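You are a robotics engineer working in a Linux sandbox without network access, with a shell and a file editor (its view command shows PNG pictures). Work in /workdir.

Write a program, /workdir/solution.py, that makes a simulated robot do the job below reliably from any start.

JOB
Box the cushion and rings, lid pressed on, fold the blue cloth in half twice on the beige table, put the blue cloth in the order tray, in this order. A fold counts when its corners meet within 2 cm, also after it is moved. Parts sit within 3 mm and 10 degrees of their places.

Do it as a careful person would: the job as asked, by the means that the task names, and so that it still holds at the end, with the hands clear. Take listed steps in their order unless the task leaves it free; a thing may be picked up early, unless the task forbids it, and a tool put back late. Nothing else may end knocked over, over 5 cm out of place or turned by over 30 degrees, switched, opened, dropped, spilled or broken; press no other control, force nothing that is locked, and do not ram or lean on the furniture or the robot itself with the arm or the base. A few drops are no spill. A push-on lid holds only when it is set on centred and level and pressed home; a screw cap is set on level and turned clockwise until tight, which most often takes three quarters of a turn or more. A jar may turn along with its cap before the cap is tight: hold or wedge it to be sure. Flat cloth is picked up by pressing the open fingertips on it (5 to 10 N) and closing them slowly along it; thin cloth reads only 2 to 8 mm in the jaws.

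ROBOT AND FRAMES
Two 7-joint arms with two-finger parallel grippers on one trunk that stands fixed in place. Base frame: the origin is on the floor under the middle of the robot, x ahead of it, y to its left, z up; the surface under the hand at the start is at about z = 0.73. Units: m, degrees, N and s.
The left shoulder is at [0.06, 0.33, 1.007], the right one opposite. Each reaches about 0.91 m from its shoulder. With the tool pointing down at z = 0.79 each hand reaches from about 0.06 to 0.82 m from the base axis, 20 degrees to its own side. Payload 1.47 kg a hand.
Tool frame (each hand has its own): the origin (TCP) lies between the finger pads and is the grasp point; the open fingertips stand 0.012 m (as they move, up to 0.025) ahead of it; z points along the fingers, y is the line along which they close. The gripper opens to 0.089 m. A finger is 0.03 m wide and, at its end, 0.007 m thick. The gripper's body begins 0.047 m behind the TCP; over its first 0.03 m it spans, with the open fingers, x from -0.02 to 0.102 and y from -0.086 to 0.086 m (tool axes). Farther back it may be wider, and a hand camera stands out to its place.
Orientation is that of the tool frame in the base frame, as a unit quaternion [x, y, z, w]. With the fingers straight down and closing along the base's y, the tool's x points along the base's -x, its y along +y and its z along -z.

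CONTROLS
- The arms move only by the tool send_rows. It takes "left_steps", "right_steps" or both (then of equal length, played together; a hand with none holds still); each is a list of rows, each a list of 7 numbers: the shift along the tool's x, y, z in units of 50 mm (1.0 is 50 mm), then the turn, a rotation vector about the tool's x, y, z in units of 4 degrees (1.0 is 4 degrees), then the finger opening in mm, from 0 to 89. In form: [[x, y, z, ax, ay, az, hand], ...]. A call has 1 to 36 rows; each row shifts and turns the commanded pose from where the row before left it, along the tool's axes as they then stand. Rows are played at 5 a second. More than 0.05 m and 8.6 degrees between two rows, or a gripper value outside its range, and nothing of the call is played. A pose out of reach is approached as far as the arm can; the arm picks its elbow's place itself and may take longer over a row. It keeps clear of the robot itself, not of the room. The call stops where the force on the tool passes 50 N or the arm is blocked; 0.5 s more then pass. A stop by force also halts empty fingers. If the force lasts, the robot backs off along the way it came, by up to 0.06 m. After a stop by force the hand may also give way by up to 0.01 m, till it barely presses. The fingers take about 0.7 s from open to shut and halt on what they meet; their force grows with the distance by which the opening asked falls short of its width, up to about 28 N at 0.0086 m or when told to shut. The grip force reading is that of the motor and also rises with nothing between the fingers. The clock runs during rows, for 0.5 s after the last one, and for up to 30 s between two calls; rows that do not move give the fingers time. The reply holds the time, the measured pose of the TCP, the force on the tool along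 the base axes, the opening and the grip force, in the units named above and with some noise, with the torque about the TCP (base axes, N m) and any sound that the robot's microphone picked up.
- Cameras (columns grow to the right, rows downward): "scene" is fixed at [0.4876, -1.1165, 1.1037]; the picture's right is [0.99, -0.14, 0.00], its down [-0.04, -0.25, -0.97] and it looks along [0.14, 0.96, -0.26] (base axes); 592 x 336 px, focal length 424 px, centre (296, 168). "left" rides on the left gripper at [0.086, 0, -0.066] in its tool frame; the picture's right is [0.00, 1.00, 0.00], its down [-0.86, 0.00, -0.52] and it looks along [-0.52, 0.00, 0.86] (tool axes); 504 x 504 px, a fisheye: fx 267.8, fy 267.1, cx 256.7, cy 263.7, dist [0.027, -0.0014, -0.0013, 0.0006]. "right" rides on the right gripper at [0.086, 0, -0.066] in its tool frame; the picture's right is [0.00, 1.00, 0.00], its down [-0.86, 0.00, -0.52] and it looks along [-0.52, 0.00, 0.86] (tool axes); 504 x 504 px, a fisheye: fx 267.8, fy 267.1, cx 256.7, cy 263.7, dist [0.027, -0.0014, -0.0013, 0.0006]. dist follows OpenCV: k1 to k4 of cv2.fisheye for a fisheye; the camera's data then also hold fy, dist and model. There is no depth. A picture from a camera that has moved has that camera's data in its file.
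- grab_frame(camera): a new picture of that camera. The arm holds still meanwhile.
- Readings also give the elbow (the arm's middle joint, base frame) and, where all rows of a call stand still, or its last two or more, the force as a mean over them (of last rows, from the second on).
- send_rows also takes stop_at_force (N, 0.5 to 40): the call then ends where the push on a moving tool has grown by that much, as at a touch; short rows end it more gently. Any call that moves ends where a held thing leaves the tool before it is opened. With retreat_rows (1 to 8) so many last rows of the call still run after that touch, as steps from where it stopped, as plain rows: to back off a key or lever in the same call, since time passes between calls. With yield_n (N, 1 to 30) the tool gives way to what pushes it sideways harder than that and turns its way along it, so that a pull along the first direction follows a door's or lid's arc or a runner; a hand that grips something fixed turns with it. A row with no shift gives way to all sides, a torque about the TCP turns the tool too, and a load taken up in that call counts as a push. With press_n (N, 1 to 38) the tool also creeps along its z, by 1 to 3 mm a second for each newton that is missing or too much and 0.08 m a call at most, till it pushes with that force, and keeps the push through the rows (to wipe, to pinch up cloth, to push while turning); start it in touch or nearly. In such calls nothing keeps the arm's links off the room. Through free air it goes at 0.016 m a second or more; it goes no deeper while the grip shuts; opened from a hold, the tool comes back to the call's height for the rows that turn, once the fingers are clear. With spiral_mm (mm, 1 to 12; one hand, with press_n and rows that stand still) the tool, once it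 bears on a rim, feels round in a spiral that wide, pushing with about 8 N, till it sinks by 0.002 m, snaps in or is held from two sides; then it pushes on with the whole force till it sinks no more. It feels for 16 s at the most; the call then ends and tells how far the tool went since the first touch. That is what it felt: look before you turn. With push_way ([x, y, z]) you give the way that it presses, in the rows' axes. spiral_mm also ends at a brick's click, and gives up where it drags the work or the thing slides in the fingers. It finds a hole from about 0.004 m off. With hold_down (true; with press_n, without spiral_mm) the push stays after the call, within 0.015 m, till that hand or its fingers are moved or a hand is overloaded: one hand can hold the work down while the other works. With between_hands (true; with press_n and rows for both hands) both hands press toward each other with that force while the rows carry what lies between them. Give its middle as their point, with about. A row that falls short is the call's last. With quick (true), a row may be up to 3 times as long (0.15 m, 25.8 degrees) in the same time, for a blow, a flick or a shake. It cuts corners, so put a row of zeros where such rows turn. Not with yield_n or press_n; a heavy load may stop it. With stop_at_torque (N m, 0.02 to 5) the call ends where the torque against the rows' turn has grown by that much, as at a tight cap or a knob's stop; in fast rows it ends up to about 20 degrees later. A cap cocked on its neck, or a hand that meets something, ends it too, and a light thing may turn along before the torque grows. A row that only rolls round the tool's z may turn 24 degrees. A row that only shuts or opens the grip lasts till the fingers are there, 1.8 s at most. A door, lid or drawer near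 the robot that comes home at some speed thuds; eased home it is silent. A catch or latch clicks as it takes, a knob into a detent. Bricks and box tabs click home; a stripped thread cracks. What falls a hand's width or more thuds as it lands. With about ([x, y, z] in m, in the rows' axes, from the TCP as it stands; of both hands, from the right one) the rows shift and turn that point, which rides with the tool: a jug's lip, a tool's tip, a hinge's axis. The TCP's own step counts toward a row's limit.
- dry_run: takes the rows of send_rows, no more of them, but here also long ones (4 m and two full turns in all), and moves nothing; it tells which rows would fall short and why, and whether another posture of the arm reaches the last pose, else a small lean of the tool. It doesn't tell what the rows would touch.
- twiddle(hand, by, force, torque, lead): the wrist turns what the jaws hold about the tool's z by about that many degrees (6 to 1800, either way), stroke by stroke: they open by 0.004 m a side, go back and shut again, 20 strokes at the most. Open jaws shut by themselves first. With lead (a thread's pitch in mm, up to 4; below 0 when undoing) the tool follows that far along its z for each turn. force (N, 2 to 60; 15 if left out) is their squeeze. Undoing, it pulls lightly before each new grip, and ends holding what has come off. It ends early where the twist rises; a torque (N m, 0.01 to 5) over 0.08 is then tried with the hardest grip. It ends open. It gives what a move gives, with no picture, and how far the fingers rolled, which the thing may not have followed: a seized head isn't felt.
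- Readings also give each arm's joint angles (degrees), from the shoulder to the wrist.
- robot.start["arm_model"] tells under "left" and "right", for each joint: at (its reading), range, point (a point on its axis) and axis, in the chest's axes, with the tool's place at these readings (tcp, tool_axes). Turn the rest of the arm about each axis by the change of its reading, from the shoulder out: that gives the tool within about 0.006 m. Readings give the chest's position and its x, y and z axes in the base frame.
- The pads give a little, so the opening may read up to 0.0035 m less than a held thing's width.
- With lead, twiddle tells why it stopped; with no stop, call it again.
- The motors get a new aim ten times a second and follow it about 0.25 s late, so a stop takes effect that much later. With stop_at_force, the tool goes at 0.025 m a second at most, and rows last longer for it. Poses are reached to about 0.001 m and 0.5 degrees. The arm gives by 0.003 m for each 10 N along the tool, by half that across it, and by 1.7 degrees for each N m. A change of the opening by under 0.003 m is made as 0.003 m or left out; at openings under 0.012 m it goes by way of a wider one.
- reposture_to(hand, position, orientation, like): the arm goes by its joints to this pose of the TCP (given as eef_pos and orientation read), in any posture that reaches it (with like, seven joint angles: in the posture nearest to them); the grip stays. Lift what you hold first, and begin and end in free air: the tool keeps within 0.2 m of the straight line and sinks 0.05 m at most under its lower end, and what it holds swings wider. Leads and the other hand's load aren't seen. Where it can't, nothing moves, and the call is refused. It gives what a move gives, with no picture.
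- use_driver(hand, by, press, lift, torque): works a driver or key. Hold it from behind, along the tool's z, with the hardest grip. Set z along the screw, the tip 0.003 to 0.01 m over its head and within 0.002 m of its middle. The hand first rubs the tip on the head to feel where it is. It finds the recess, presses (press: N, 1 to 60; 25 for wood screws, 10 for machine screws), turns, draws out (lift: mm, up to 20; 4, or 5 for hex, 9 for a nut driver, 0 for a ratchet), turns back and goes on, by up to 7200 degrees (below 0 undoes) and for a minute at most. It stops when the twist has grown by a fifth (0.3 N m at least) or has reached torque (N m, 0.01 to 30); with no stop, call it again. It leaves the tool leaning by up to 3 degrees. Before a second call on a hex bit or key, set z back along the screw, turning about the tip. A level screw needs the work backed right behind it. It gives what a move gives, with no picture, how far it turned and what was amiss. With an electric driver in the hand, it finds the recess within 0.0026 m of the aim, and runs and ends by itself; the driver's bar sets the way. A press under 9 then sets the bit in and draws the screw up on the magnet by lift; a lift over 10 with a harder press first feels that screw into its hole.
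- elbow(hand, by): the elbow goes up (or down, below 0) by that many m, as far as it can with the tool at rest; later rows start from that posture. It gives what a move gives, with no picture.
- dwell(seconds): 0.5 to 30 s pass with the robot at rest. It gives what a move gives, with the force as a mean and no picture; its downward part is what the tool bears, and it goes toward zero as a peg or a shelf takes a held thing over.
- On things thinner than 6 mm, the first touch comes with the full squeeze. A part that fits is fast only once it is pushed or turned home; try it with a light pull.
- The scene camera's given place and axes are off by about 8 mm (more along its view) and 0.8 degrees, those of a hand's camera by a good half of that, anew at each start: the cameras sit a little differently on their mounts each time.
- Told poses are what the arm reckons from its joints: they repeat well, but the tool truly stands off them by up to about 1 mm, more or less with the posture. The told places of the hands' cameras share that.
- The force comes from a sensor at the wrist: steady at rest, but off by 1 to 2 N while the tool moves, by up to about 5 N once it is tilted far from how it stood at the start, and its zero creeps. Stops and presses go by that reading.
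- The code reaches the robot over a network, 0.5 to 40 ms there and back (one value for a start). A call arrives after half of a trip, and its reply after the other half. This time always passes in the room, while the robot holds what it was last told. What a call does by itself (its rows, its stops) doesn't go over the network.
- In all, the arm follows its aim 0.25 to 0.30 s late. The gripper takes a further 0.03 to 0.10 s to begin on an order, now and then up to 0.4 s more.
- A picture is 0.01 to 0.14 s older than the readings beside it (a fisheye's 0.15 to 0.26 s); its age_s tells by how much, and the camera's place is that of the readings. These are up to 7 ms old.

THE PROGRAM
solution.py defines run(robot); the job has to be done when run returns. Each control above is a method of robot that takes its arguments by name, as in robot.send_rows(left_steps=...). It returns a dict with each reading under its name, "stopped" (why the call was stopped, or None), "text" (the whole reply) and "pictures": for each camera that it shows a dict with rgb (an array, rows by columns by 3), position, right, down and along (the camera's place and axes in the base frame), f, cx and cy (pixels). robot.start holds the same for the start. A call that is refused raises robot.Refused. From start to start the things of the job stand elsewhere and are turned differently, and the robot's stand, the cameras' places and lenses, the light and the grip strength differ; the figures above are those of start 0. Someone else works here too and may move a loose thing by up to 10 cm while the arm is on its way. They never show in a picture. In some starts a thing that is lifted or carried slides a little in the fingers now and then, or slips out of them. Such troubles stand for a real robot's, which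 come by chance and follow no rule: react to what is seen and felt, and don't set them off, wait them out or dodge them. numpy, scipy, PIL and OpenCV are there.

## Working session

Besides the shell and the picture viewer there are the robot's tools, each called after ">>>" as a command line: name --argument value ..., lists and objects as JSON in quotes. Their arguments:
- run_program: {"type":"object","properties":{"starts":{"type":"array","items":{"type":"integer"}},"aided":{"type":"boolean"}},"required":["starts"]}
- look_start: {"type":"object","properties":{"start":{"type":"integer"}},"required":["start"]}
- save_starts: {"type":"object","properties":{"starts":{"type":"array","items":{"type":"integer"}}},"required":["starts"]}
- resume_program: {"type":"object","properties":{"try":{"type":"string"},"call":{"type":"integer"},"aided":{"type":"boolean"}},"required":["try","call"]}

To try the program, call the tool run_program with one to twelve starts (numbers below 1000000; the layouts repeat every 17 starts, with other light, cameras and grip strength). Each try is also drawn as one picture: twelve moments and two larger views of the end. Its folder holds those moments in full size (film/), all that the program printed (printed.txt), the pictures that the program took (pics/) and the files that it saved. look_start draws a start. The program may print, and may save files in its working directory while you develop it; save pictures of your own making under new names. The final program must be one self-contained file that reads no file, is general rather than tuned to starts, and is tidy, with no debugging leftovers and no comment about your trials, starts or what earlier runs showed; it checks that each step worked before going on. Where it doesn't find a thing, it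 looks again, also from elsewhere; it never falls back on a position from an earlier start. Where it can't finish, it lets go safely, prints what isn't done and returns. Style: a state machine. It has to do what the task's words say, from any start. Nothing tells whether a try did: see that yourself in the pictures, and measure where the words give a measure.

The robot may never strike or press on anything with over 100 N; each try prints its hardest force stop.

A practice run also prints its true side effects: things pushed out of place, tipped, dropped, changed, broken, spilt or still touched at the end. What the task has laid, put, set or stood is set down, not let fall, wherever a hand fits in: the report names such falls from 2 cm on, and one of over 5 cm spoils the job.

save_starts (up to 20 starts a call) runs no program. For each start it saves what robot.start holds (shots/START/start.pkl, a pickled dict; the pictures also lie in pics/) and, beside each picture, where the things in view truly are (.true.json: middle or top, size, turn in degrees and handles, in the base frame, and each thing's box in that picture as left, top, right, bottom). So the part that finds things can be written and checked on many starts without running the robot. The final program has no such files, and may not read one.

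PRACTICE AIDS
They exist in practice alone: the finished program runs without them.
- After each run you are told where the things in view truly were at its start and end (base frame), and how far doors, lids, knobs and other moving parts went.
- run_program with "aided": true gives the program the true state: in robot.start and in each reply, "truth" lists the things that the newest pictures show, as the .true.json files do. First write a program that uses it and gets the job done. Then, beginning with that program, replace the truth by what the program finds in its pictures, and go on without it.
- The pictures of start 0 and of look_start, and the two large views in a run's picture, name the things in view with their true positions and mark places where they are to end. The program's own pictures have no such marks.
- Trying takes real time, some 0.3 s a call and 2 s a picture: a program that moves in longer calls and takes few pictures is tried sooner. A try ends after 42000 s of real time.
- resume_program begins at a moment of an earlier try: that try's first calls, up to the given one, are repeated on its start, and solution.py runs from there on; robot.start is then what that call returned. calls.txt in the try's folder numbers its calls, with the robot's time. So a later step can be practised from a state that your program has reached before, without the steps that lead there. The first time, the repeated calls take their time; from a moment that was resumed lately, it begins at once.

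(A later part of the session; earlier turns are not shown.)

```bash
cd /workdir && cat dev/motion.py dev/cell.py dev/job.py
```

```text
import cv2
import numpy as np
from scipy import ndimage
from scipy.optimize import least_squares
from scipy.spatial.transform import Rotation
from scipy.stats import theilslopes

# --------------------------------------------------------------------------
# Geometry
# --------------------------------------------------------------------------

UP = np.array([0.0, 0.0, 1.0])
TABLE_Z = 0.73
SHOULDER_Z = 1.007
SHOULDER = {"left": np.array([0.06, 0.33]), "right": np.array([0.06, -0.33])}


def rotation(vector):
    return Rotation.from_rotvec(vector).as_matrix()


def rotvec(matrix):
    return Rotation.from_matrix(matrix).as_rotvec()


def turn_z(degrees):
    return rotation(np.radians(degrees) * UP)


def unit(vector):
    vector = np.asarray(vector, float)
    return vector / (np.linalg.norm(vector) + 1e-12)


def heading(vector):
    return float(np.degrees(np.arctan2(vector[1], vector[0])))


def direction(degrees):
    return np.array([np.cos(np.radians(degrees)), np.sin(np.radians(degrees))])


def nearest_angle(angle, to, period=360.0):
    return angle + period * np.round((to - angle) / period)


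def at(xy, z):
    return np.array([xy[0], xy[1], z], float)


def tip_reach(opening):
    """How far the fingertips stand ahead of the TCP at this opening (m)."""
    return float(np.interp(opening, [0.0, 0.02, 0.04, 0.055, 0.07, 0.089],
                           [0.0250, 0.0250, 0.0238, 0.0217, 0.0184, 0.012]))


class Pose:
    """A tool pose: the TCP, the wrist's unwrapped yaw and a lean off the vertical.

    At yaw 180 the camera is on the side away from the robot and the wrist is
    in the middle of its range. The lean is a rotation vector in the base frame.
    """

    FLIP = np.diag([-1.0, 1.0, -1.0])

    def __init__(self, p, yaw, lean=(0.0, 0.0, 0.0)):
        self.p = np.array(p, float)
        self.yaw = float(yaw)
        self.lean = np.array(lean, float)

    @property
    def R(self):
        return rotation(self.lean) @ turn_z(self.yaw) @ self.FLIP

    @classmethod
    def of(cls, p, R, yaw_near):
        axis = np.cross(-UP, R[:, 2])
        lean = unit(axis) * np.arctan2(np.linalg.norm(axis), -R[2, 2])
        level = rotation(-lean) @ R @ cls.FLIP
        return cls(p, nearest_angle(heading(level[:, 0]), yaw_near), lean)

    def shifted(self, by):
        return Pose(self.p + by, self.yaw, self.lean)

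    def at_height(self, z):
        return Pose(at(self.p, z), self.yaw, self.lean)

    def toward(self, other, share):
        return Pose(self.p + share * (other.p - self.p),
                    self.yaw + share * (other.yaw - self.yaw),
                    self.lean + share * (other.lean - self.lean))


def mid_yaw(hand, xy):
    """The yaw at which this hand's wrist is in the middle of its range."""
    return 180.0 + heading(np.asarray(xy)[:2] - SHOULDER[hand])


def in_reach(hand, pose, farthest=0.635):
    """Whether the wrist would be neither too near the shoulder nor too far from it."""
    along = pose.R[:, 2]
    wrist = pose.p - 0.247 * along - at(SHOULDER[hand], SHOULDER_Z)
    wrist -= 0.076 * unit(wrist - (wrist @ along) * along)
    return 0.108 < np.linalg.norm(wrist) < farthest


# --------------------------------------------------------------------------
# Motion
# --------------------------------------------------------------------------

class Trouble(Exception):
    """A step did not work; the state machine decides what comes next."""


class Rig:
    """The two arms, driven by poses in the base frame."""

    def __init__(self, robot):
        self.robot = robot
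        self.reading = robot.start
        self.short = False
        self.sounds = ""
        self.jaw = {hand: 0.0 if self.squeeze(hand) > 3 else min(89.0, 1000 * self.width(hand)) for hand in SHOULDER}

    def pose(self, hand):
        p = self.reading[hand + "_eef_pos"]
        R = Rotation.from_quat(self.reading[hand + "_orientation"]).as_matrix()
        roll = self.reading[hand + "_joint angles"][6]
        return Pose.of(p, R, mid_yaw(hand, p) + (roll if hand == "left" else -roll))

    def width(self, hand):
        return self.reading[hand + "_grip_width"]

    def squeeze(self, hand):
        return self.reading[hand + "_grasp_force"]

    def force(self, hand):
        return np.array(self.reading.get(hand + "_mean force", self.reading[hand + "_contact_force"]))

    @property
    def stopped(self):
        return bool(self.reading["stopped"])

    def send(self, rows, **options):
        steps = {hand + "_steps": [[float(v) for v in row] for row in rows[hand]] for hand in rows}
        self.reading = self.robot.send_rows(**steps, **options)
        self.short = any("out of reach" in key for key in self.reading)
        self.sounds += str(self.reading.get("heard", ""))
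        for hand in rows:
            self.jaw[hand] = rows[hand][-1][6]
        return not (self.stopped or self.short)

    def sample(self, paths, step, turn):
        """Cuts the hands' paths into poses that lie a row apart."""
        now = {hand: self.pose(hand) for hand in paths}
        poses = {hand: [] for hand in paths}
        for goals in zip(*paths.values()):
            goals = dict(zip(paths, goals))
            count = 1
            for hand, goal in goals.items():
                angle = np.hypot(goal.yaw - now[hand].yaw,
                                 np.degrees(np.linalg.norm(goal.lean - now[hand].lean)))
                count = max(count, np.linalg.norm(goal.p - now[hand].p) / step, angle / turn)
            count = int(np.ceil(count))
            for hand, goal in goals.items():
                poses[hand] += [now[hand].toward(goal, (i + 1) / count) for i in range(count)]
            now = goals
        return poses

    def rows(self, hand, poses, jaw=None):
        jaw = self.jaw[hand] if jaw is None else jaw
        rows, last = [], self.pose(hand)
        for pose in poses:
            R = last.R
            rows.append([*(R.T @ (pose.p - last.p) / 0.05),
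                         *(np.degrees(rotvec(R.T @ pose.R)) / 4), jaw])
            last = pose
        return rows

    def follow(self, paths, jaw=None, step=0.045, turn=8.0, rest=0, **options):
        """Plays a list of poses for each hand; False if it was stopped or fell short."""
        poses = self.sample(paths, step, turn)
        for hand in poses:
            poses[hand] += poses[hand][-1:] * rest
        for first in range(0, len(next(iter(poses.values()))), 36):
            rows = {hand: self.rows(hand, poses[hand][first:first + 36], jaw) for hand in poses}
            if not self.send(rows, **options):
                return False
        return True

    def move(self, hand, *poses, **options):
        return self.follow({hand: list(poses)}, **options)

    def unwind(self, hand):
        """Brings an arm whose elbow has swung aside back upright; the hand has to be high up."""
        joints, now = self.reading[hand + "_joint angles"], self.pose(hand)
        if abs(joints[2]) < 50:
            return
        aim = heading(now.p[:2] - SHOULDER[hand]) * (1 if hand == "right" else -1)
        roll = (now.yaw - mid_yaw(hand, now.p)) * (1 if hand == "left" else -1)
        try:
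            self.reading = self.robot.reposture_to(
                hand=hand, position=now.p.tolist(), orientation=Rotation.from_matrix(now.R).as_quat().tolist(),
                like=[aim, 0.0, 0.0, joints[3], 0.0, joints[5], float(np.clip(roll, -170, 170))])
        except self.robot.Refused:
            pass

    def lift_elbow(self, hand):
        """Brings the elbow back over the line from shoulder to hand if it has swung aside."""
        elbow = np.array(self.reading[hand + "_elbow"])[:2] - SHOULDER[hand]
        if abs(elbow @ direction(heading(self.pose(hand).p[:2] - SHOULDER[hand]) + 90)) > 0.08:
            self.reading = self.robot.elbow(hand=hand, by=0.3)

    def set_jaws(self, hands, opening, rows=1, **options):
        """Takes the jaws of these hands to an opening (mm) in so many rows."""
        return self.send({hand: [[0, 0, 0, 0, 0, 0, value] for value in
                                 np.linspace(self.jaw[hand], opening, rows + 1)[1:]]
                          for hand in hands}, **options)

    def press(self, hands, force, rows, **options):
        """Pushes along the tools with this force for so many rows."""
        return self.send({hand: [[0, 0, 0, 0, 0, 0, self.jaw[hand]]] * rows for hand in hands},
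                         press_n=force, **options)

    def shut(self, hand, opening=0.0):
        """Shuts the jaws towards an opening (mm), again if they stall with a weak grip."""
        for _ in range(3):
            self.set_jaws([hand], opening)
            if self.squeeze(hand) > 14 or 1000 * self.width(hand) < opening + 1:
                return
            self.set_jaws([hand], min(89.0, 1000 * self.width(hand) + 4))

    def picture(self, camera):
        self.frame = self.robot.grab_frame(camera=camera)
        return self.frame["pictures"][camera]


# --------------------------------------------------------------------------
# The work cell: the arms, their cameras and what stands fixed
# --------------------------------------------------------------------------

class Cell:
    TRAVEL_Z = TABLE_Z + 0.105
    PARK = {"left": Pose((0.40, 0.34, 1.03), 180), "right": Pose((0.42, -0.33, 1.03), 180)}

    def __init__(self, robot):
        self.rig = Rig(robot)
        self.mounts = {hand: np.zeros(6) for hand in SHOULDER}
        self.table = Table()
        self.board = None
        self.tray = None

    def look(self, hand="right"):
        """A view from a hand's camera. The table's colour is known as the right one shows it."""
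        return View(self.rig.picture(hand), self.mounts[hand], self.table,
                    self.table.colour if hand == "right" else None)

    def rise(self, hand):
        """Lifts an empty hand straight up to a safe height."""
        for _ in range(3):
            now = self.rig.pose(hand)
            if now.p[2] > self.TRAVEL_Z - 0.003 or self.rig.move(hand, now.at_height(self.TRAVEL_Z), step=0.02):
                return

    def travel(self, hand, goal, jaw=None):
        """Goes up to a safe height, across, and down to the goal."""
        now = self.rig.pose(hand)
        path = [now.at_height(self.TRAVEL_Z)] if now.p[2] < self.TRAVEL_Z - 0.003 else []
        path += [goal.at_height(self.TRAVEL_Z)] if goal.p[2] < self.TRAVEL_Z else []
        if not self.rig.move(hand, *path, goal, jaw=jaw, rest=2):
            raise Trouble(self.rig.reading["stopped"] or f"the {hand} hand cannot reach its place")

    def look_from(self, pose):
        self.travel("right", pose)
        return self.look()


# --------------------------------------------------------------------------
# The state machine
# --------------------------------------------------------------------------

class State:
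    """A step, how often it may be begun, and what frees the hands and follows when it fails."""

    def __init__(self, step, tries, recover, after_trouble=None):
        self.step, self.tries, self.recover, self.after_trouble = step, tries, recover, after_trouble


class Job:
    def __init__(self, robot):
        self.robot, self.cell = robot, Cell(robot)
        self.boxing, self.folding = boxing, folding = Boxing(self.cell), Folding(self.cell)
        self.states = {
            "survey": State(boxing.survey, 3, boxing.free_hand),
            "set box": State(boxing.set_box, 8, boxing.free_hand),
            "calibrate": State(boxing.calibrate, 4, boxing.free_hand),
            "cushion": State(boxing.put_cushion, 8, boxing.free_hand),
            "ring": State(boxing.put_ring, 18, boxing.free_hand),
            "lid": State(boxing.put_lid, 8, boxing.free_hand),
            "press": State(boxing.press_lid, 6, boxing.free_hand),
            "lane": State(folding.find_lane, 3, folding.free_hands),
            "size up": State(folding.size_up, 50, folding.free_hands),
            "draw out": State(folding.draw_out, 12, folding.free_hands, "size up"),
            "open": State(folding.open_out, 48, folding.free_right_hand),
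            "turn out": State(folding.turn_out, 14, folding.free_hands, "size up"),
            "smooth": State(folding.smooth, 14, folding.free_hands, "size up"),
            "turn over": State(folding.turn_over, 8, folding.free_hands, "size up"),
            "first fold": State(folding.first_fold, 8, folding.free_hands, "size up"),
            "second fold": State(folding.second_fold, 8, folding.free_hands, "size up"),
            "deliver": State(folding.deliver, 8, folding.free_hands, "size up"),
            "inspect": State(folding.inspect, 8, folding.free_hands, "size up"),
        }

    def attempt(self, step):
        """Runs a step; gives what it returns, or None if it failed."""
        try:
            return step()
        except (Trouble, self.robot.Refused) as trouble:
            print(f"  trouble: {trouble}")
            return None

    def run(self, name="survey"):
        while name != "done" and self.states[name].tries:
            state = self.states[name]
            state.tries -= 1
            print(name)
            following = self.attempt(state.step)
            if following is None:
                self.attempt(state.recover)
            name = following or state.after_trouble or name
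        self.attempt(self.folding.free_hands)
        self.attempt(lambda: self.folding.withdraw(Cell.PARK))
        print("done" if name == "done" else f"not done: the step '{name}' and all that follows it")


def run(robot):
    Job(robot).run()
```

```bash
cd /workdir && cat dev/boxing.py
```

```text
# --------------------------------------------------------------------------
# Boxing the cushion and the rings
# --------------------------------------------------------------------------

class Fit:
    """How a part is gripped and how it goes into or onto the box.

    grip: how far the fingertips reach down its sides; seat: its middle over
    the box's middle; depth: how far it goes in; corner: the corner of its
    mating outline; tilt: the pitch and roll at which that corner is entered
    first, by sink; over: it goes over its mate, not into it; force: the push.
    """

    def __init__(self, grip, seat=0.0, depth=0.0, corner=(0, 0), tilt=(0, 0), sink=0.0, over=False, force=0.0):
        self.grip, self.seat, self.depth, self.corner = grip, seat, depth, corner
        self.tilt, self.sink, self.over, self.force = tilt, sink, over, force


FITS = {
    BOX: Fit(0.010),
    CUSHION: Fit(0.009, 0.008, 0.012, (0.0415, 0.0185), (4, 9), 0.003, False, 12),
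    RING: Fit(0.009, 0.020, 0.011, (0.0, 0.004), (0, 24), 0.0018, False, 8),
    LID: Fit(0.016, 0.0235, 0.012, (0.042, 0.019), (5.5, 12), 0.005, True, 25),
}


def facing(body, way):
    """The same body, end for end if need be, with its x axis that way."""
    return body if body.R[:, 0] @ way >= 0 else Body(body.shape, body.p, body.R @ turn_z(180), body.support)


class Boxing:
    """The right hand's work on the box, the cushion, the rings and the lid."""

    HAND = "right"
    LOOKOUTS = [Pose((0.42, -0.33, 1.03), 180), Pose((0.50, -0.12, 1.03), 180), Pose((0.30, -0.12, 0.98), 180),
                Pose((0.58, -0.30, 0.98), 180), Pose((0.30, -0.38, 0.98), 180), Pose((0.50, 0.06, 1.00), 180)]

    def __init__(self, cell):
        self.cell, self.rig = cell, cell.rig
        self.known = {shape: [] for shape in FITS}
        self.box = None
        self.has_cushion = False
        self.calibrated = False
        self.station = None
        self.origin = None
        self.blocked = []

    # ---- finding ----

    def in_box(self, body):
        return self.has_cushion and Patch(self.box.p, 0.083, 0.016, self.box.yaw).distance(body.p) < 0.003

    def note(self, view):
        """Takes what a view from high up shows as the places where to look for the things."""
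        grid = Grid(view.p, 0.36, 0.0015)
        self.cell.table.extend(view)
        for shape in FITS:
            found = [body for body in spot(shape, view, grid) if shape is not RING or not self.in_box(body)]
            self.known[shape] = found + [old for old in self.known[shape]
                                         if all(np.linalg.norm(old.p - new.p) > 0.03 for new in found)]

    def above(self, body, z=TABLE_Z + 0.11):
        """The pose from which the camera looks down on a body."""
        middle = mid_yaw(self.HAND, body.p)
        yaw = middle if body.shape is RING else nearest_angle(body.yaw, middle, 180)
        out = body.p[:2] + 0.075 * direction(yaw) - SHOULDER[self.HAND]
        return Pose(at(SHOULDER[self.HAND] + unit(out) * np.clip(np.linalg.norm(out), 0.175, 0.69), z), yaw)

    def measure(self, shape, view, near):
        """The exact pose of the thing of this shape that the view shows nearest to a place."""
        found = [body for body in spot(shape, view, Grid(near, 0.13, 0.001))
                 if shape is not RING or not self.in_box(body)]
        if not found:
            return None
        guess = min(found, key=lambda body: np.linalg.norm(body.p[:2] - near[:2]))
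        doubt = spread(4, 4, 5, 3, 0.1, 20) if shape is RING else spread(8, 8, 5, 8, 8, 10)
        best = fit(guess, [view], doubt)
        for slide in (0.012, -0.012, 0.024, -0.024):
            if best.support < 0.8 and shape is not RING:
                best = max(best, fit(guess.moved(np.array([slide, 0, 0, 0, 0, 0])), [view], doubt),
                           key=lambda body: body.support)
        if best.support < 0.8 and shape is RING:
            flat = Body(RING, guess.p - 0.007 * UP, rotation([np.pi / 2, 0, 0]))
            best = max(best, fit(flat, [view], spread(5, 5, 5, 3, 0.1, 3)), key=lambda body: body.support)
        return best

    def locate(self, shape):
        """Finds a thing from close above; where it is not in its place, looks for it from high up."""
        lookouts = iter(self.LOOKOUTS)
        for _ in range(14):
            if not self.known[shape]:
                lookout = next(lookouts, None)
                if lookout is None:
                    break
                self.note(self.cell.look_from(lookout))
                continue
            guess = self.known[shape].pop(0)
            view = self.cell.look_from(self.above(guess))
            body = self.measure(shape, view, guess.p)
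            if body and body.support > 0.3 and np.linalg.norm(body.p[:2] - guess.p[:2]) > 0.035:
                self.known[shape].insert(0, body)
            elif body and body.support > 0.5:
                return body, view
        raise Trouble(f"the {shape.name} was not found")

    def find_box(self, view=None):
        """The box's pose: from the view if it is still in its place, else by looking for it."""
        shape, rise = (CUSHION, FITS[CUSHION].seat) if self.has_cushion else (BOX, 0.0)
        body = Body(shape, self.box.p + rise * UP, self.box.R)
        if view:
            body = fit(body, [view], spread(5, 5, 1, 1, 1, 4))
        if body.support < 0.7:
            self.known[shape] = [body]
            body, view = self.locate(shape)
        self.box = Body(BOX, body.place((0, 0, -rise)), body.R)
        return view

    def free_place(self, view):
        """A bare, level place near the board with room for the fingers, away from the cloth's side."""
        grid = Grid(view.p, 0.36, 0.003)
        xy = grid.points(TABLE_Z)[..., :2]
        free = bare_table(view, grid) & (self.cell.board.distance(xy) > 0.005)
        for body in self.known[CUSHION] + self.known[RING] + self.known[LID]:
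            free &= Patch(body.p, *body.shape.size[:2], body.yaw).distance(xy) > 0.008
        room = ndimage.minimum_filter(ndimage.distance_transform_edt(free) * grid.cell, (int(0.05 / grid.cell), 1))
        reach = np.linalg.norm(xy - SHOULDER[self.HAND], axis=2)
        worth = np.minimum(room, 0.065) - 0.3 * np.maximum(0, reach - 0.56) \
            - 0.3 * np.maximum(0, 0.35 - reach) - 0.25 * np.maximum(0, xy[..., 1] - self.cell.board.middle[1] + 0.05)
        inside = self.cell.table.depth(xy)
        worth -= 0.6 * np.maximum(0, 0.13 - inside)
        worth[(room < 0.04) | (reach > 0.65) | (inside < 0.09)] = -1
        best = np.unravel_index(np.argmax(worth), worth.shape)
        return worth[best], xy[best]

    # ---- handling ----

    def room(self, points, but=None):
        """How far points are from the nearest of the things known, leaving one body out."""
        others = [other for other in sum(self.known.values(), [self.box] if self.box else [])
                  if but is None or np.linalg.norm(other.p[:2] - but.p[:2]) > 0.015
                  and (other.shape is not but.shape or but.shape is RING)]
        return min((Patch(other.p, *other.shape.size[:2], other.yaw).distance(points).min() for other in others),
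                   default=1.0)

    def grip_point(self, body, opening):
        """The place along a thing, from its middle, where the fingers best pass the things beside it."""
        fingers = np.array([(x, side * (opening / 2000 + 0.004), 0) for x in (-0.015, 0, 0.015) for side in (-1, 1)])
        body = facing(body, at(direction(mid_yaw(self.HAND, body.p)), 0))
        slides = np.array([0, -0.5, 0.5, -1, 1]) * (0.012 if body.shape is RING else 0.032)
        return max(slides, key=lambda slide: min(self.room(body.place(fingers + (slide, 0, 0)), body), 0.01)
                   - 0.1 * abs(slide) - 0.02 * self.blocked.count(slide))

    def grasp_pose(self, body, slide):
        """The pose that takes a thing squarely by its sides, pitched as far as the arm's reach needs."""
        shape, middle = body.shape, mid_yaw(self.HAND, body.p)
        upright = turn_z(body.yaw) if shape is RING else body.R
        upright = facing(Body(shape, body.p, upright), at(direction(middle), 0)).R
        for pitch in np.radians([0, -6, 6, -12, 12, -18, 18, -24, -30]):
            height = shape.size[2] / 2 - FITS[shape].grip + (shape is not RING) * 0.012 * np.sin(abs(pitch))
            tips = body.p + upright @ (slide, 0, height)
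            R = upright @ Pose.FLIP @ rotation([0, -pitch, 0])
            pose = Pose.of(tips - tip_reach(shape.size[1]) * R[:, 2], R, middle)
            if in_reach(self.HAND, pose):
                return pose
        raise Trouble(f"the {shape.name} is out of reach")

    def pick(self, body, first_view):
        """Takes a thing by its sides after a last look at it; gives its pose in the tool's frame."""
        rig, shape = self.rig, body.shape
        opening = 1000 * shape.size[1] + (18 if self.calibrated else 22)
        slide = self.grip_point(body, opening)
        grasp = self.grasp_pose(body, slide)
        self.cell.travel(self.HAND, grasp.shifted(-0.03 * grasp.R[:, 2]), jaw=opening)
        view = self.cell.look()
        turns = (3, 0.1, 4) if shape is RING else (4, 4, 3)
        if self.calibrated:
            body = fit(body, [first_view, view], spread(3, 3, 6, *turns))
        body = fit(body, [view], spread(3, 3, 0.3 if self.calibrated else 4, *turns))
        if body.support < 0.5:
            raise Trouble(f"the {shape.name} is no longer in its place")
        grasp = self.grasp_pose(body, slide)
        inward = grasp.R[:, 2]
        if rig.move(self.HAND, grasp.shifted(-0.018 * inward), step=0.01, rest=1, stop_at_force=8):
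            rig.move(self.HAND, grasp.shifted((0 if self.calibrated else 0.018) * inward), step=0.004, stop_at_force=4)
        if (grasp.p - rig.pose(self.HAND).p) @ inward > FITS[shape].grip - 0.004:
            self.blocked.append(slide)
            raise Trouble(f"the fingers met something beside the {shape.name}")
        if not self.calibrated:
            rig.move(self.HAND, rig.pose(self.HAND).shifted(-0.005 * inward), step=0.005)
        self.blocked = []
        self.origin = rig.pose(self.HAND)
        rig.set_jaws([self.HAND], max(13.0, 1000 * shape.size[1] + 4))
        rig.shut(self.HAND, max(0.0, 1000 * shape.size[1] - 9))
        self.check_hold(shape, 0.001)
        tool = rig.pose(self.HAND)
        p, up = tool.R.T @ (body.p - tool.p), tool.R.T @ (UP if shape is RING else body.R[:, 2])
        return Body(shape, (p[0], 0, p[2]), rotation([0, np.arctan2(-up[0], -up[2]), 0]) @ np.diag([1.0, -1.0, -1.0]))

    def check_hold(self, shape, askew=0.003):
        if not -0.003 < self.rig.width(self.HAND) - shape.size[1] < askew:
            raise Trouble(f"the {shape.name} is not square between the fingers")

    def see_held(self, held, view):
        """Measures how a thing sits in the fingers now; gives its pose in the base frame."""
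        self.check_hold(held.shape)
        tool = self.rig.pose(self.HAND)
        guess = Body(held.shape, tool.p + tool.R @ held.p, tool.R @ held.R)
        aside = 0.5 if self.calibrated else 4
        doubt = spread(4, aside, 1.5, 0.3, 0.1, 0.3) if held.shape is RING else spread(5, aside, 4, 0.5, 6, 0.5)
        body = fit(guess, [view], doubt)
        for slide in ((0, 0, -0.005), (0.007, 0, -0.002), (-0.007, 0, -0.002)):
            if body.support < 0.7:
                body = max(body, fit(guess.moved(np.r_[slide, 0, 0, 0]), [view], doubt), key=lambda b: b.support)
        if body.support < 0.45:
            raise Trouble(f"the {held.shape.name} is not seen in the fingers")
        return body

    def carrier(self, body):
        """A function that gives the tool's pose for any pose of the body now held."""
        tool = self.rig.pose(self.HAND)

        def holding(goal):
            turn = goal.R @ body.R.T
            return Pose.of(goal.p + turn @ (tool.p - body.p), turn @ tool.R, tool.yaw)

        return holding

    def let_go(self, shape):
        self.rig.set_jaws([self.HAND], 1000 * shape.size[1] + 12, 2)
        self.origin = None
        self.cell.rise(self.HAND)

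    def set_down(self, held, xy):
        """Stands the held thing on the table, level and lengthwise ahead."""
        shape = held.shape
        body = self.see_held(held, self.cell.look_from(Pose(at(xy, TABLE_Z + 0.08), 180)))
        holding = self.carrier(body)
        goal = facing(Body(shape, at(xy, TABLE_Z + shape.size[2] / 2), np.eye(3)), body.R[:, 0])
        self.rig.move(self.HAND, holding(goal).shifted(0.016 * UP), step=0.015)
        self.rig.move(self.HAND, holding(goal).shifted(-0.016 * UP), step=0.003, stop_at_force=4)
        self.check_hold(shape)
        if not self.rig.stopped:
            raise Trouble(f"the {shape.name} did not meet the table")
        self.rig.press([self.HAND], 6, 3)
        self.let_go(shape)
        return goal

    def stand_up(self, ring):
        """Takes a ring that lies flat across its width, and stands it near the table's right edge."""
        rig, cell = self.rig, self.cell

        def holding(centre, yaw, pitch):
            pose = Pose(centre, yaw, np.radians(pitch) * at(direction(yaw + 90), 0))
            return pose.shifted(pose.R @ (0.007, 0, 0.002 - tip_reach(0.022)))

        def fingers(yaw):
            return [ring.p[:2] + x * direction(yaw) + y * direction(yaw + 90)
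                    for x in (-0.022, -0.007, 0.008) for y in (-0.021, 0.021)]

        yaw = max(mid_yaw(self.HAND, ring.p) + np.array([0, 30, -30, 60, -60, 90, -90]),
                  key=lambda yaw: min(self.room(fingers(yaw), ring), 0.012) - 0.02 * self.blocked.count(round(yaw, -1)))
        cell.travel(self.HAND, holding(ring.p + 0.035 * UP, yaw, -6), jaw=34)
        ring = fit(ring, [cell.look()], spread(4, 4, 2, 3, 0.1, 3))
        grasp = holding(ring.p, yaw, -6)
        rig.move(self.HAND, grasp.shifted(0.012 * UP), grasp.shifted(-0.01 * UP), step=0.003, stop_at_force=3)
        rig.move(self.HAND, rig.pose(self.HAND).shifted(0.0015 * UP))
        self.origin = rig.pose(self.HAND)
        rig.shut(self.HAND, 13)
        if abs(rig.width(self.HAND) - RING.size[0]) > 0.003:
            self.blocked.append(round(yaw, -1))
            raise Trouble("the flat ring is not between the fingers")
        spots = [at((x, cell.table.corner[1] + 0.055), TABLE_Z + RING.size[2] / 2) for x in np.arange(0.42, 0.64, 0.03)]
        spot = max(spots, key=lambda spot: min(self.room([spot], ring), cell.board.distance(spot) + 0.05, 0.11))
        cell.travel(self.HAND, holding(spot + 0.15 * UP, 270, 0))
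        upright = holding(spot, 270, 80)
        if not rig.move(self.HAND, upright.shifted(0.15 * UP), upright.shifted(0.03 * UP), step=0.03):
            raise Trouble("the ring cannot be stood up")
        rig.move(self.HAND, upright.shifted(-0.008 * UP), step=0.003, stop_at_force=3)
        rig.move(self.HAND, rig.pose(self.HAND).shifted(0.0005 * UP))
        rig.set_jaws([self.HAND], 40, 4)
        self.origin, self.blocked = None, []
        back = rig.pose(self.HAND).shifted(-0.04 * upright.R[:, 2])
        rig.move(self.HAND, back, back.shifted(0.15 * UP), holding(spot + 0.2 * UP, 225, 0), step=0.03)
        self.known[RING].insert(0, Body(RING, spot, np.eye(3)))

    def sink(self, seated):
        """Lowers the held part towards its seat till it touches; gives how far short it is."""
        self.rig.move(self.HAND, self.rig.pose(self.HAND).at_height(seated.p[2] - 0.005), step=0.002, stop_at_force=3)
        return self.rig.pose(self.HAND).p[2] - seated.p[2]

    def enter_by_corner(self, holding, on_rim):
        """Dips one corner past the rim, pushes the light box flush with it side by side and levels the part."""
        how = FITS[on_rim.shape]
        side = np.sign(on_rim.R[0, 0]) * (-1 if how.over else 1)
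        corner = np.array([side * how.corner[0], side * how.corner[1], -on_rim.shape.size[2] / 2])
        way = np.sign([*how.corner, 0]) * np.sign(on_rim.R[0, 0]) / 1000

        def stage(along, across, sink, pitch, roll):
            R = on_rim.R @ rotation(np.radians([0, side * pitch * how.tilt[0], 0])) \
                @ rotation(np.radians([-side * roll * how.tilt[1], 0, 0]))
            place = on_rim.place(corner + way * (along, across, 0) - sink * UP)
            return holding(Body(on_rim.shape, place - R @ corner, R))

        self.rig.move(self.HAND, stage(0, 0, -0.005, 0, 0), stage(-2.5, -2.5, -0.005, 0.5, 0.5),
                      stage(-2.5, -2.5, -0.003, 1, 1), step=0.005, turn=5, rest=1)
        pushes = [(-2.5, -2.5, 1, 1), (2, -2.5, 1, 1), (2, 2, 1, 1), (2, 2, 1, 1), (3.5, 2, 1, 1), (4.5, 2, 0, 1),
                  (4.5, 2, 0, 1), (4.5, 3.5, 0, 1)] if how.tilt[0] else [(0, -2.5, 1, 1), (0, 3.5, 1, 1)]
        pushes += [(pushes[-1][0], 3.5 + 1.5 * share, 0, 1 - share) for share in (0.25, 0.5, 0.75, 1)]
        self.rig.move(self.HAND, *(stage(x, y, how.sink, pitch, roll) for x, y, pitch, roll in pushes),
                      step=0.002, turn=3, stop_at_force=8, rest=1)

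    def insert(self, held, pick_place=lambda view: 0.0):
        """Takes the held part to its seat in the box and presses it home."""
        rig, shape, how = self.rig, held.shape, FITS[held.shape]
        rig.sounds = ""
        for _ in range(4):
            view = self.find_box(self.cell.look_from(self.above(self.box)))
            body = self.see_held(held, view)
            holding = self.carrier(body)
            self.box = facing(self.box, body.R[:, 0])
            seat = Body(shape, self.box.place((pick_place(view), 0, how.seat)), turn_z(self.box.yaw))
            seated = holding(seat)
            self.cell.travel(self.HAND, seated.shifted((how.depth + 0.016) * UP))
            rig.move(self.HAND, seated.shifted((how.depth + 0.005) * UP), step=0.01, rest=1)
            short = self.sink(seated)
            self.check_hold(shape)
            if how.depth - 0.0035 < short < how.depth + 0.004:
                rim = short if abs(short - how.depth) < 0.0025 else how.depth
                self.enter_by_corner(holding, Body(shape, seat.p + rim * UP, seat.R))
                short = self.sink(seated)
                self.check_hold(shape)
            if -0.003 < short < how.depth - 0.0035 and np.linalg.norm(rig.pose(self.HAND).lean - seated.lean) < 0.06:
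                rig.press([self.HAND], how.force if short < 0.003 else 8, 7)
                if rig.pose(self.HAND).p[2] < seated.p[2] + 0.0025:
                    return self.let_go(shape)
            rig.move(self.HAND, rig.pose(self.HAND).shifted(0.025 * UP), step=0.005)
        raise Trouble(f"the {shape.name} does not go in")

    def free_hand(self):
        """Puts what the hand holds back where it came from, and lifts the open hand clear."""
        rig = self.rig
        if self.origin and 1000 * rig.width(self.HAND) > rig.jaw[self.HAND] + 3:
            now = rig.pose(self.HAND)
            if np.linalg.norm(now.p - self.origin.p) > 0.01:
                rig.move(self.HAND, now.at_height(Cell.TRAVEL_Z), self.origin.at_height(Cell.TRAVEL_Z),
                         self.origin.shifted(0.025 * UP), step=0.03)
                rig.move(self.HAND, self.origin.shifted(-0.02 * UP), step=0.003, stop_at_force=3)
            rig.set_jaws([self.HAND], min(89, 1000 * rig.width(self.HAND) + 12), 2)
        self.origin = None
        self.cell.rise(self.HAND)
        now = rig.pose(self.HAND)
        rig.move(self.HAND, Pose(at(now.p, TABLE_Z + 0.24), mid_yaw(self.HAND, now.p)), jaw=89, rest=2)
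        rig.unwind(self.HAND)
        self.note(self.cell.look())

    def empty_pockets(self, view):
        """The places along the box of the pockets that show no copper."""
        patch = np.stack(np.meshgrid(np.linspace(-0.006, 0.006, 9), np.linspace(-0.002, 0.002, 3), 0.029), -1)[:, :, 0]
        return [x for x in (-POCKET_PITCH, 0.0, POCKET_PITCH)
                if np.median(view.sample(view.green, view.project(self.box.place(patch + (x, 0, 0))))) > -0.2]

    # ---- states ----

    def survey(self):
        self.rig.follow({hand: [pose] for hand, pose in Cell.PARK.items()}, jaw=89, rest=2)
        views = []
        for lookout in self.LOOKOUTS:
            views.append(self.cell.look_from(lookout))
            self.note(views[-1])
            self.cell.board = self.cell.board or spot_board(views[-1], Grid(views[-1].p, 0.36, 0.0015))
            if len(views) > 1 and self.cell.board and all(self.known.values()):
                worth, self.station = max((self.free_place(view) for view in views), key=lambda place: place[0])
                if worth > -0.03:
                    return "set box"
        raise Trouble("not all things were found, or no free place for the box")

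    def set_box(self):
        self.box = self.set_down(self.pick(*self.locate(BOX)), self.station)
        return "calibrate"

    def calibrate(self):
        poses = [Pose(at(self.box.p[:2] + back * direction(yaw), TABLE_Z + z), yaw)
                 for yaw, back, z in ((180, 0.02, 0.09), (100, 0.08, 0.10), (180, 0.06, 0.25), (260, 0.08, 0.10))]
        mount = calibrate(self.box, [self.cell.look_from(pose) for pose in poses])
        if mount is None:
            raise Trouble("the views of the box disagree")
        self.cell.mounts["right"], self.calibrated = mount, True
        return "cushion"

    def put_cushion(self):
        self.has_cushion = False
        self.insert(self.pick(*self.locate(CUSHION)))
        self.has_cushion = True
        self.find_box(self.cell.look_from(self.above(self.box)))
        if self.box.tilt > 5 or abs(self.box.p[2] - TABLE_Z - BOX.size[2] / 2) > 0.003:
            self.known[CUSHION] = [Body(CUSHION, self.box.p, self.box.R)]
            self.box = Body(BOX, at(self.box.p, TABLE_Z + BOX.size[2] / 2), turn_z(self.box.yaw))
            raise Trouble("the cushion is not seated")
        return "ring"

    def put_ring(self):
        if not self.empty_pockets(self.find_box(self.cell.look_from(self.above(self.box)))):
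            return "lid"
        ring, view = self.locate(RING)
        if ring.tilt > 45:
            self.stand_up(ring)
        else:
            self.insert(self.pick(ring, view), lambda view: self.empty_pockets(view)[0])
        return "ring"

    def put_lid(self):
        self.insert(self.pick(*self.locate(LID)))
        return "press"

    def press_lid(self):
        """Presses on the lid with the fingertips, unless it has been heard to snap home."""
        rig = self.rig
        for along in (0.0, 0.02, -0.02):
            if "snap" in rig.sounds:
                break
            self.known[LID] = [Body(LID, self.box.p + FITS[LID].seat * UP, self.box.R)]
            lid, _ = self.locate(LID)
            if lid.tilt > 5 or abs(lid.p[2] - self.box.p[2] - FITS[LID].seat) > 0.005:
                self.known[LID] = [lid]
                return "lid"
            self.box = Body(BOX, at(lid.p, self.box.p[2]), turn_z(lid.yaw))
            touch = Pose(lid.place((along, 0, 0.04)), nearest_angle(lid.yaw, mid_yaw(self.HAND, lid.p), 180))
            self.cell.travel(self.HAND, touch.shifted(0.012 * UP), jaw=20)
            rig.move(self.HAND, touch.shifted(-0.008 * UP), step=0.002, stop_at_force=3)
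            for force in (14, 26, 33, 38):
                if "snap" not in rig.sounds:
                    rig.press([self.HAND], force, 8)
            self.cell.rise(self.HAND)
        if "snap" not in rig.sounds:
            raise Trouble("the lid did not snap home")
        return "lane"
```

```bash
cd /workdir && cat dev/camera.py dev/parts.py
```

```text
# --------------------------------------------------------------------------
# Cameras and colours
# --------------------------------------------------------------------------

class View:
    """A picture from a hand camera, with the camera's mounting error taken out.

    The error is a shift (m) and a rotation vector, both in the camera's axes.
    Colours are taken against the table's: level is the log of the brightness,
    green that of green over red, and blue that of blue over green.
    """

    def __init__(self, picture, mount, table, colour=None):
        self.table = table
        self.rgb = np.ascontiguousarray(picture["rgb"])
        self.told_p = np.array(picture["position"], float)
        u, _, vt = np.linalg.svd(np.stack([picture[k] for k in ("right", "down", "along")], 1))
        self.told_R = u @ vt
        self.focal = np.array([picture["f"], picture.get("fy", picture["f"])], float)
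        self.centre = np.array([picture["cx"], picture["cy"]], float)
        self.dist = np.array(picture["dist"], float)
        self.remount(mount)
        self.white = self.table_colour()
        if colour is not None:
            self.white = colour * self.white[1] / colour[1]
        self.colour = self.rgb.astype(np.float32) / self.white
        logs = np.log(cv2.GaussianBlur(self.colour, (0, 0), 0.8) + 0.025)
        self.level = logs[..., 1]
        self.green = logs[..., 1] - logs[..., 0]
        self.blue = logs[..., 2] - logs[..., 1]

    def table_colour(self):
        """The bare table's colour: that of the brighter part of what lies under the camera."""
        pixels = Grid(self.p, 0.2, 0.004).warp(self, self.rgb, TABLE_Z).reshape(-1, 3).astype(np.float32)
        return np.median(pixels[pixels.sum(1) >= np.percentile(pixels.sum(1), 70)], axis=0) + 1

    def remount(self, mount):
        self.p = self.told_p + self.told_R @ mount[:3]
        self.R = self.told_R @ rotation(mount[3:])

    def bend(self, angle):
        k, square = self.dist, angle * angle
        return angle * (1 + square * (k[0] + square * (k[1] + square * (k[2] + square * k[3]))))

    def project(self, points):
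        local = (np.asarray(points) - self.p) @ self.R
        radius = np.hypot(local[..., 0], local[..., 1]) + 1e-12
        scale = self.bend(np.arctan2(radius, local[..., 2])) / radius
        return self.centre + self.focal * local[..., :2] * scale[..., None]

    def rays(self, pixels):
        flat = (np.asarray(pixels, float) - self.centre) / self.focal
        radius = np.linalg.norm(flat, axis=-1) + 1e-12
        angle = radius.copy()
        for _ in range(6):
            angle += radius - self.bend(angle)
        local = np.concatenate([flat * (np.sin(angle) / radius)[..., None], np.cos(angle)[..., None]], -1)
        return local @ self.R.T

    def on_plane(self, pixels, z):
        rays = self.rays(pixels)
        return self.p + rays * ((z - self.p[2]) / np.minimum(rays[..., 2], -1e-3))[..., None]

    def sample(self, image, pixels):
        pixels = np.asarray(pixels, np.float32)
        return cv2.remap(image, pixels[..., 0], pixels[..., 1], cv2.INTER_LINEAR)


class Grid:
    """A square raster on a level plane: rows run along x, columns along y."""

    def __init__(self, centre, half, cell):
        self.cell = cell
        self.size = int(round(2 * half / cell))
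        self.origin = np.asarray(centre, float)[:2] - half

    def points(self, z):
        steps = np.arange(self.size) * self.cell
        return np.stack(np.broadcast_arrays(self.origin[0] + steps[:, None], self.origin[1] + steps[None, :], z), -1)

    def to_xy(self, pixels):
        return self.origin + np.asarray(pixels, float)[..., ::-1] * self.cell

    def to_pixels(self, xy):
        return ((np.asarray(xy, float)[..., :2] - self.origin) / self.cell)[..., ::-1]

    def warp(self, view, image, z):
        return view.sample(image, view.project(self.points(z)))

    def shown(self, view, z):
        return self.warp(view, np.ones_like(view.level), z) > 0.99


def flatten(eye, points, z):
    """Where points appear on a level plane, seen from the eye."""
    return eye[:2] + (points[..., :2] - eye[:2]) * ((z - eye[2]) / (points[..., 2] - eye[2]))[..., None]


def blobs(mask):
    labels, count = ndimage.label(mask)
    return [labels == k + 1 for k in range(count)]


def largest(mask):
    labels, count = ndimage.label(mask)
    return labels == 1 + np.argmax(np.bincount(labels.ravel())[1:]) if count else mask


def bare_table(view, grid):
    """Where the view shows a top of the table's or the board's colour."""
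    level, green, blue = (grid.warp(view, image, TABLE_Z) for image in (view.level, view.green, view.blue))
    like = (np.abs(green) < 0.09) & (np.abs(blue - 0.02) < 0.14) & (level > -1.2) & grid.shown(view, TABLE_Z)
    return largest(ndimage.binary_opening(like, iterations=max(1, int(0.005 / grid.cell))))


class Table:
    """The table's colour, and its near and right edges as far as views from high up have shown them."""

    def __init__(self):
        self.colour = None
        self.corner = np.full(2, np.inf)

    def extend(self, view):
        if self.colour is None:
            self.colour = view.white
        grid = Grid(view.p, 0.36, 0.002)
        level, green, blue = (grid.warp(view, image, TABLE_Z) for image in (view.level, view.green, view.blue))
        plain = (np.abs(green) < 0.06) & (np.abs(blue) < 0.08) & (level > -0.6)
        plain = largest(ndimage.binary_opening(plain & grid.shown(view, TABLE_Z), iterations=3))
        if not plain.any():
            return
        for axis in (0, 1):
            count = plain.sum(1 - axis)
            begins = ndimage.median_filter(count, 9) > 0.3 * count.max()
            self.corner[axis] = min(self.corner[axis], grid.origin[axis] + grid.cell * np.argmax(begins))

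    def depth(self, xy):
        """How far points lie inside these edges."""
        return (np.asarray(xy)[..., :2] - self.corner).min(-1)


def on_table(view, grid, z):
    """Where the grid has the table for its background."""
    return view.table.depth(flatten(view.p, grid.points(z), TABLE_Z)) > 0.008


# --------------------------------------------------------------------------
# The rigid things: their shapes, and fitting their edges in pictures
# --------------------------------------------------------------------------

POCKET_PITCH = 0.0263


def rectangle(length, width, z, x=0.0):
    return np.array([[x + s * length / 2, t * width / 2, z] for s, t in ((1, 1), (-1, 1), (-1, -1), (1, -1))])


def block_corners(size, bevel):
    """The corners of a block with bevelled edges."""
    return np.concatenate([rectangle(size[0] - 2 * a, size[1] - 2 * b, side * (size[2] / 2 - c))
                           for a, b, c in bevel * (1 - np.eye(3)) for side in (-1, 1)])


def ring_corners(size):
    angles = np.radians(np.arange(0, 360, 15))
    return np.array([[np.cos(a), side, np.sin(a)] for a in angles for side in (-1, 1)]) * size / 2


def teal_tone(view):
    red, green, blue = np.moveaxis(view.colour, 2, 0)
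    return green - red - np.maximum(0, blue - 1.25 * green)


def copper_tone(view):
    red, green, blue = np.moveaxis(view.colour, 2, 0)
    return red - green - 0.6 * np.maximum(0, green - blue)


def bright_tone(view):
    return 0.3 * view.colour.mean(2)


class Shape:
    """A kind of thing. Its tone is higher on the inner side of each of its edges.

    The edges are those of its silhouette (from corners), or fixed loops that
    run anticlockwise round the higher tone.
    """

    def __init__(self, name, size, tone, corners=None, loops=None):
        self.name, self.size, self.tone = name, np.array(size), tone
        self.corners, self.loops = corners, loops


BOX = Shape("box", (0.090, 0.044, 0.016), teal_tone, block_corners((0.090, 0.044, 0.016), 0.001))
LID = Shape("lid", (0.090, 0.044, 0.031), teal_tone, block_corners((0.090, 0.044, 0.031), 0.001))
RING = Shape("ring", (0.022, 0.008, 0.022), copper_tone, ring_corners(np.array((0.022, 0.008, 0.022))))
CUSHION = Shape("cushion", (0.083, 0.037, 0.024), bright_tone, loops=[
    rectangle(0.083, 0.037, 0.012),
    *(rectangle(0.023, 0.009, 0.012, k * POCKET_PITCH)[::-1] for k in (-1, 0, 1))])


class Body:
    """A thing at a pose: x runs along its length and z up."""

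    def __init__(self, shape, p, R, support=0.0):
        self.shape, self.p, self.R, self.support = shape, np.array(p, float), R, support

    @property
    def yaw(self):
        return heading(self.R[:, 0])

    @property
    def tilt(self):
        return float(np.degrees(np.arccos(np.clip(self.R[2, 2], -1, 1))))

    @property
    def top(self):
        return self.p[2] + self.shape.size[2] / 2

    def place(self, points):
        return self.p + np.asarray(points) @ self.R.T

    def moved(self, by):
        """This body after a shift and a turn, both in its own axes."""
        return Body(self.shape, self.place(by[:3]), self.R @ rotation(by[3:6]))


class Edges:
    """Points on a body's edges, and where a view shows these edges to be."""

    def __init__(self, view, body, reach):
        self.view, self.z = view, body.p[2]
        shape = body.shape
        pixel = np.linalg.norm(view.p - body.p) / view.focal[0]
        loops = shape.loops or [shape.corners[cv2.convexHull(
            np.float32(1000 * flatten(view.p, body.place(shape.corners), self.z)), returnPoints=False)[:, 0]]]
        points, normals = [], []
        for loop in loops:
            flat = flatten(view.p, body.place(loop), self.z)
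            for a, b, side in zip(loop, np.roll(loop, -1, 0), np.roll(flat, -1, 0) - flat):
                count = int(np.linalg.norm(side) / (4 * pixel) + 0.6)
                points += [a + (b - a) * (k + 0.5) / count for k in range(count)]
                normals += [unit([side[1], -side[0]])] * count
        self.points, self.normals = np.array(points).reshape(-1, 3), np.array(normals).reshape(-1, 2)
        self.pixel = pixel
        self.search(body, reach)

    def search(self, body, reach):
        """Finds the steepest fall of the tone across each edge point, within reach of it."""
        view, stride = self.view, self.pixel / 2
        offsets = np.arange(-int(reach / stride) - 4, int(reach / stride) + 5) * stride
        start = flatten(view.p, body.place(self.points), self.z)
        tone, profile = body.shape.tone(view), 0
        for aside in (-1.3, 0, 1.3):
            flat = (start + aside * self.pixel * self.normals[:, ::-1] * [1, -1])[:, None] \
                + offsets[:, None] * self.normals[:, None]
            profile += view.sample(tone, view.project(np.dstack([flat, np.full(flat.shape[:2], self.z)]))) / 3
        fall = -ndimage.gaussian_filter1d(profile, 2.0, axis=1, order=1, mode="nearest")
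        best = 1 + np.argmax((fall * np.exp(-0.5 * (offsets / reach) ** 2))[:, 1:-1], axis=1)
        before, peak, after = (fall[np.arange(len(best)), best + k] for k in (-1, 0, 1))
        finer = np.clip(0.5 * (after - before) / np.maximum(2 * peak - before - after, 1e-9), -1, 1)
        self.seen = start + (offsets[best] + finer * stride)[:, None] * self.normals
        self.rays = np.column_stack([self.seen - view.p[:2], np.full(len(start), self.z - view.p[2])]) @ view.R
        self.weight = np.clip((peak - 0.002) / 0.008, 0, 1)

    def misfit(self, body):
        """How far the body's edge points lie off the edges seen, in pixels."""
        eye = self.view.p
        seen = flatten(eye, eye + self.rays @ self.view.R.T, self.z)
        return ((flatten(eye, body.place(self.points), self.z) - seen) * self.normals).sum(1) / self.pixel

    def costs(self, body, soft):
        misfit = self.misfit(body)
        return self.weight * np.sign(misfit) * soft * np.sqrt(np.log1p((misfit / soft) ** 2))


def spread(x, y, z, roll, pitch, yaw):
    """How far a pose may be off, from mm and degrees."""
    return np.array([x / 1000, y / 1000, z / 1000, *np.radians([roll, pitch, yaw])])


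def fit(guess, views, doubt, reaches=(0.006, 0.004, 0.0025, 0.0015, 0.001)):
    """The pose near the guess at which the body's edges meet those in the views.

    Its support is the share of its edge points that found a clear edge there.
    """
    change = np.zeros(6)
    for reach in reaches:
        edges = [Edges(view, guess.moved(change * doubt), reach) for view in views]

        def costs(trial):
            body = guess.moved(trial * doubt)
            return np.concatenate([trial] + [e.costs(body, max(0.7, reach / e.pixel / 3)) for e in edges])

        change = least_squares(costs, change, max_nfev=8).x
    body = guess.moved(change * doubt)
    body.support = min(np.mean((np.abs(e.misfit(body)) < 1.3) & (e.weight > 0.25)) for e in edges)
    return body


def calibrate(body, views):
    """The camera's mounting error, from views of one level body; None if they disagree."""
    body_doubt, mount_doubt = spread(20, 20, 0.2, 0.2, 0.2, 10), spread(4, 4, 4, 0.5, 0.5, 0.5)
    alone = [fit(body, [view], spread(6, 6, 4, 1, 1, 3), (0.009, 0.006, 0.004, 0.002, 0.001)) for view in views]
    edges = [Edges(view, found, 0.001) for view, found in zip(views, alone)]

    def costs(trial, soft):
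        for view in views:
            view.remount(trial[6:] * mount_doubt)
        return np.concatenate([trial] + [e.costs(body.moved(trial[:6] * body_doubt), soft) for e in edges])

    change = np.zeros(12)
    for soft in (10.0, 1.0):
        change = least_squares(costs, change, args=(soft,)).x
    agree = np.median(np.abs(costs(change, 1.0))) < 0.8 and min(found.support for found in alone) > 0.6
    return change[6:] * mount_doubt if agree else None


# --------------------------------------------------------------------------
# Spotting the things in a picture
# --------------------------------------------------------------------------

def long_side(points):
    """The middle, length, width and heading of the least rectangle round some points."""
    corners = cv2.boxPoints(cv2.minAreaRect(np.float32(1000 * points))) / 1000.0
    short, long = sorted((corners[1] - corners[0], corners[2] - corners[1]), key=np.linalg.norm)
    return corners.mean(0), np.linalg.norm(long), np.linalg.norm(short), heading(long)


def spot_teal(view, grid):
    """The open box and the lid, which is told by the pale writing on it."""
    z = TABLE_Z + 0.025
    green, blue = grid.warp(view, view.green, z), grid.warp(view, view.blue, z)
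    mask = ndimage.binary_opening((green > 0.17) & (blue < 0.6 * green), iterations=3)
    found = []
    for blob in blobs(ndimage.binary_fill_holes(mask)):
        if not 0.0018 < blob.sum() * grid.cell ** 2 < 0.012 or np.median(green[blob]) < 0.22:
            continue
        core = green[ndimage.binary_erosion(blob, iterations=int(0.011 / grid.cell))]
        if core.size == 0:
            continue
        shape = LID if np.percentile(core, 3) < 0.65 * np.median(core) else BOX
        middle, _, _, yaw = long_side(grid.to_xy(np.argwhere(blob)[:, ::-1]))
        found.append(Body(shape, at(middle, TABLE_Z + 0.005 + shape.size[2] / 2), turn_z(yaw)))
    return found


def spot_cushion(view, grid):
    """The place that looks most like three dark pockets in a cream face."""
    z = TABLE_Z + 0.028
    level = cv2.GaussianBlur(grid.warp(view, view.level, z), (0, 0), 0.0017 / grid.cell)
    tint = cv2.GaussianBlur(grid.warp(view, np.abs(view.green), z), (0, 0), 0.0017 / grid.cell)
    face = np.where((tint < 0.1) & (level > -0.9), level, np.float32(-9))
    face[~ndimage.binary_erosion(on_table(view, grid, z) & grid.shown(view, z), iterations=2)] = -9
    margin = int(0.012 / grid.cell)
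    face[:margin] = face[-margin:] = face[:, :margin] = face[:, -margin:] = -9
    best = (0.2, None)
    for yaw in range(0, 180, 6):
        def shifted(image, along, across):
            by = (along * direction(yaw) + across * direction(yaw + 90)) / grid.cell
            return np.roll(image, -np.round(by).astype(int), (0, 1))

        contrast = np.minimum(shifted(face, 0, 0.011), shifted(face, 0, -0.011)) - level
        pockets = np.array([shifted(contrast, k * POCKET_PITCH + d, 0) for k in (-1, 0, 1) for d in (-0.006, 0.006)])
        beyond = np.minimum(shifted(contrast, -0.054, 0), shifted(contrast, 0.054, 0))
        score = 0.6 * pockets.min(0) + 0.4 * pockets.mean(0) - np.maximum(beyond, 0)
        if score.max() > best[0]:
            best = (score.max(), Body(CUSHION, at(grid.to_xy(np.unravel_index(score.argmax(), score.shape)[::-1]),
                                                  z - 0.012), turn_z(yaw), score.max()))
    return [best[1]] if best[1] else []


def spot_rings(view, grid):
    """Small patches of a redder hue than wood has, the clearest first."""
    z = TABLE_Z + 0.016
    copper = np.minimum(-view.green, 0.6 * view.blue - view.green) * (view.level > -2.0)
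    copper = grid.warp(view, copper, z)
    near, far = (cv2.GaussianBlur(copper, (0, 0), width / grid.cell) for width in (0.003, 0.015))
    peak = (near - np.maximum(far, 0)) * on_table(view, grid, z)
    found = []
    for row, column in np.argwhere((peak > 0.09) & (peak == ndimage.maximum_filter(peak, int(0.034 / grid.cell)))):
        middle = grid.to_xy((column, row))
        points = grid.to_xy(np.argwhere(copper > 0.5 * near[row, column])[:, ::-1])
        for _ in range(3):
            inside = points[np.linalg.norm(points - middle, axis=1) < 0.017]
            middle = inside.mean(0) if len(inside) else middle
        if len(inside) * grid.cell ** 2 > 0.00005:
            yaw = heading(np.linalg.svd(inside - middle, full_matrices=False)[2][0])
            found.append(Body(RING, at(middle, z), turn_z(yaw), peak[row, column]))
    return sorted(found, key=lambda ring: -ring.support)


SPOTTERS = {BOX: spot_teal, LID: spot_teal, CUSHION: spot_cushion, RING: spot_rings}


def spot(shape, view, grid):
    return [body for body in SPOTTERS[shape](view, grid) if body.shape is shape]


class Patch:
    """A rectangle on the table: the footprint of the board, the tray or a part."""

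    def __init__(self, middle, length, width, yaw):
        self.middle, self.half, self.yaw = np.asarray(middle)[:2], np.array([length, width]) / 2, yaw
        self.axes = turn_z(yaw)[:2, :2]
        self.corners = self.middle + rectangle(length, width, 0)[:, :2] @ self.axes.T

    def distance(self, xy):
        """How far points lie outside it; below zero inside."""
        beyond = np.abs((np.asarray(xy)[..., :2] - self.middle) @ self.axes) - self.half
        return np.linalg.norm(np.maximum(beyond, 0), axis=-1) + np.minimum(beyond.max(-1), 0)


def patch_of(grid, mask, sizes):
    """The rectangle round the mask's largest blob, if its sides are within these sizes."""
    blob = largest(ndimage.binary_opening(mask, iterations=int(0.006 / grid.cell)))
    if not blob.any():
        return None
    middle, length, width, yaw = long_side(grid.to_xy(np.argwhere(blob)[:, ::-1]))
    return Patch(middle, length, width, yaw) if sizes[0] < width and length < sizes[1] else None


def spot_board(view, grid):
    z = TABLE_Z + 0.009
    level, green, blue = (grid.warp(view, image, z) for image in (view.level, view.green, view.blue))
    grey = (blue - 0.1 * level > 0.085) & (blue > 0.02) & (blue < 0.22) & (np.abs(green) < 0.13) & (level < -0.25)
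    return patch_of(grid, grey & on_table(view, grid, z), (0.17, 0.28))


def spot_tray(view, grid):
    z = TABLE_Z + 0.024
    green, blue = grid.warp(view, view.green, z), grid.warp(view, view.blue, z)
    return patch_of(grid, (green + blue < -0.2) & on_table(view, grid, z), (0.21, 0.27))
```

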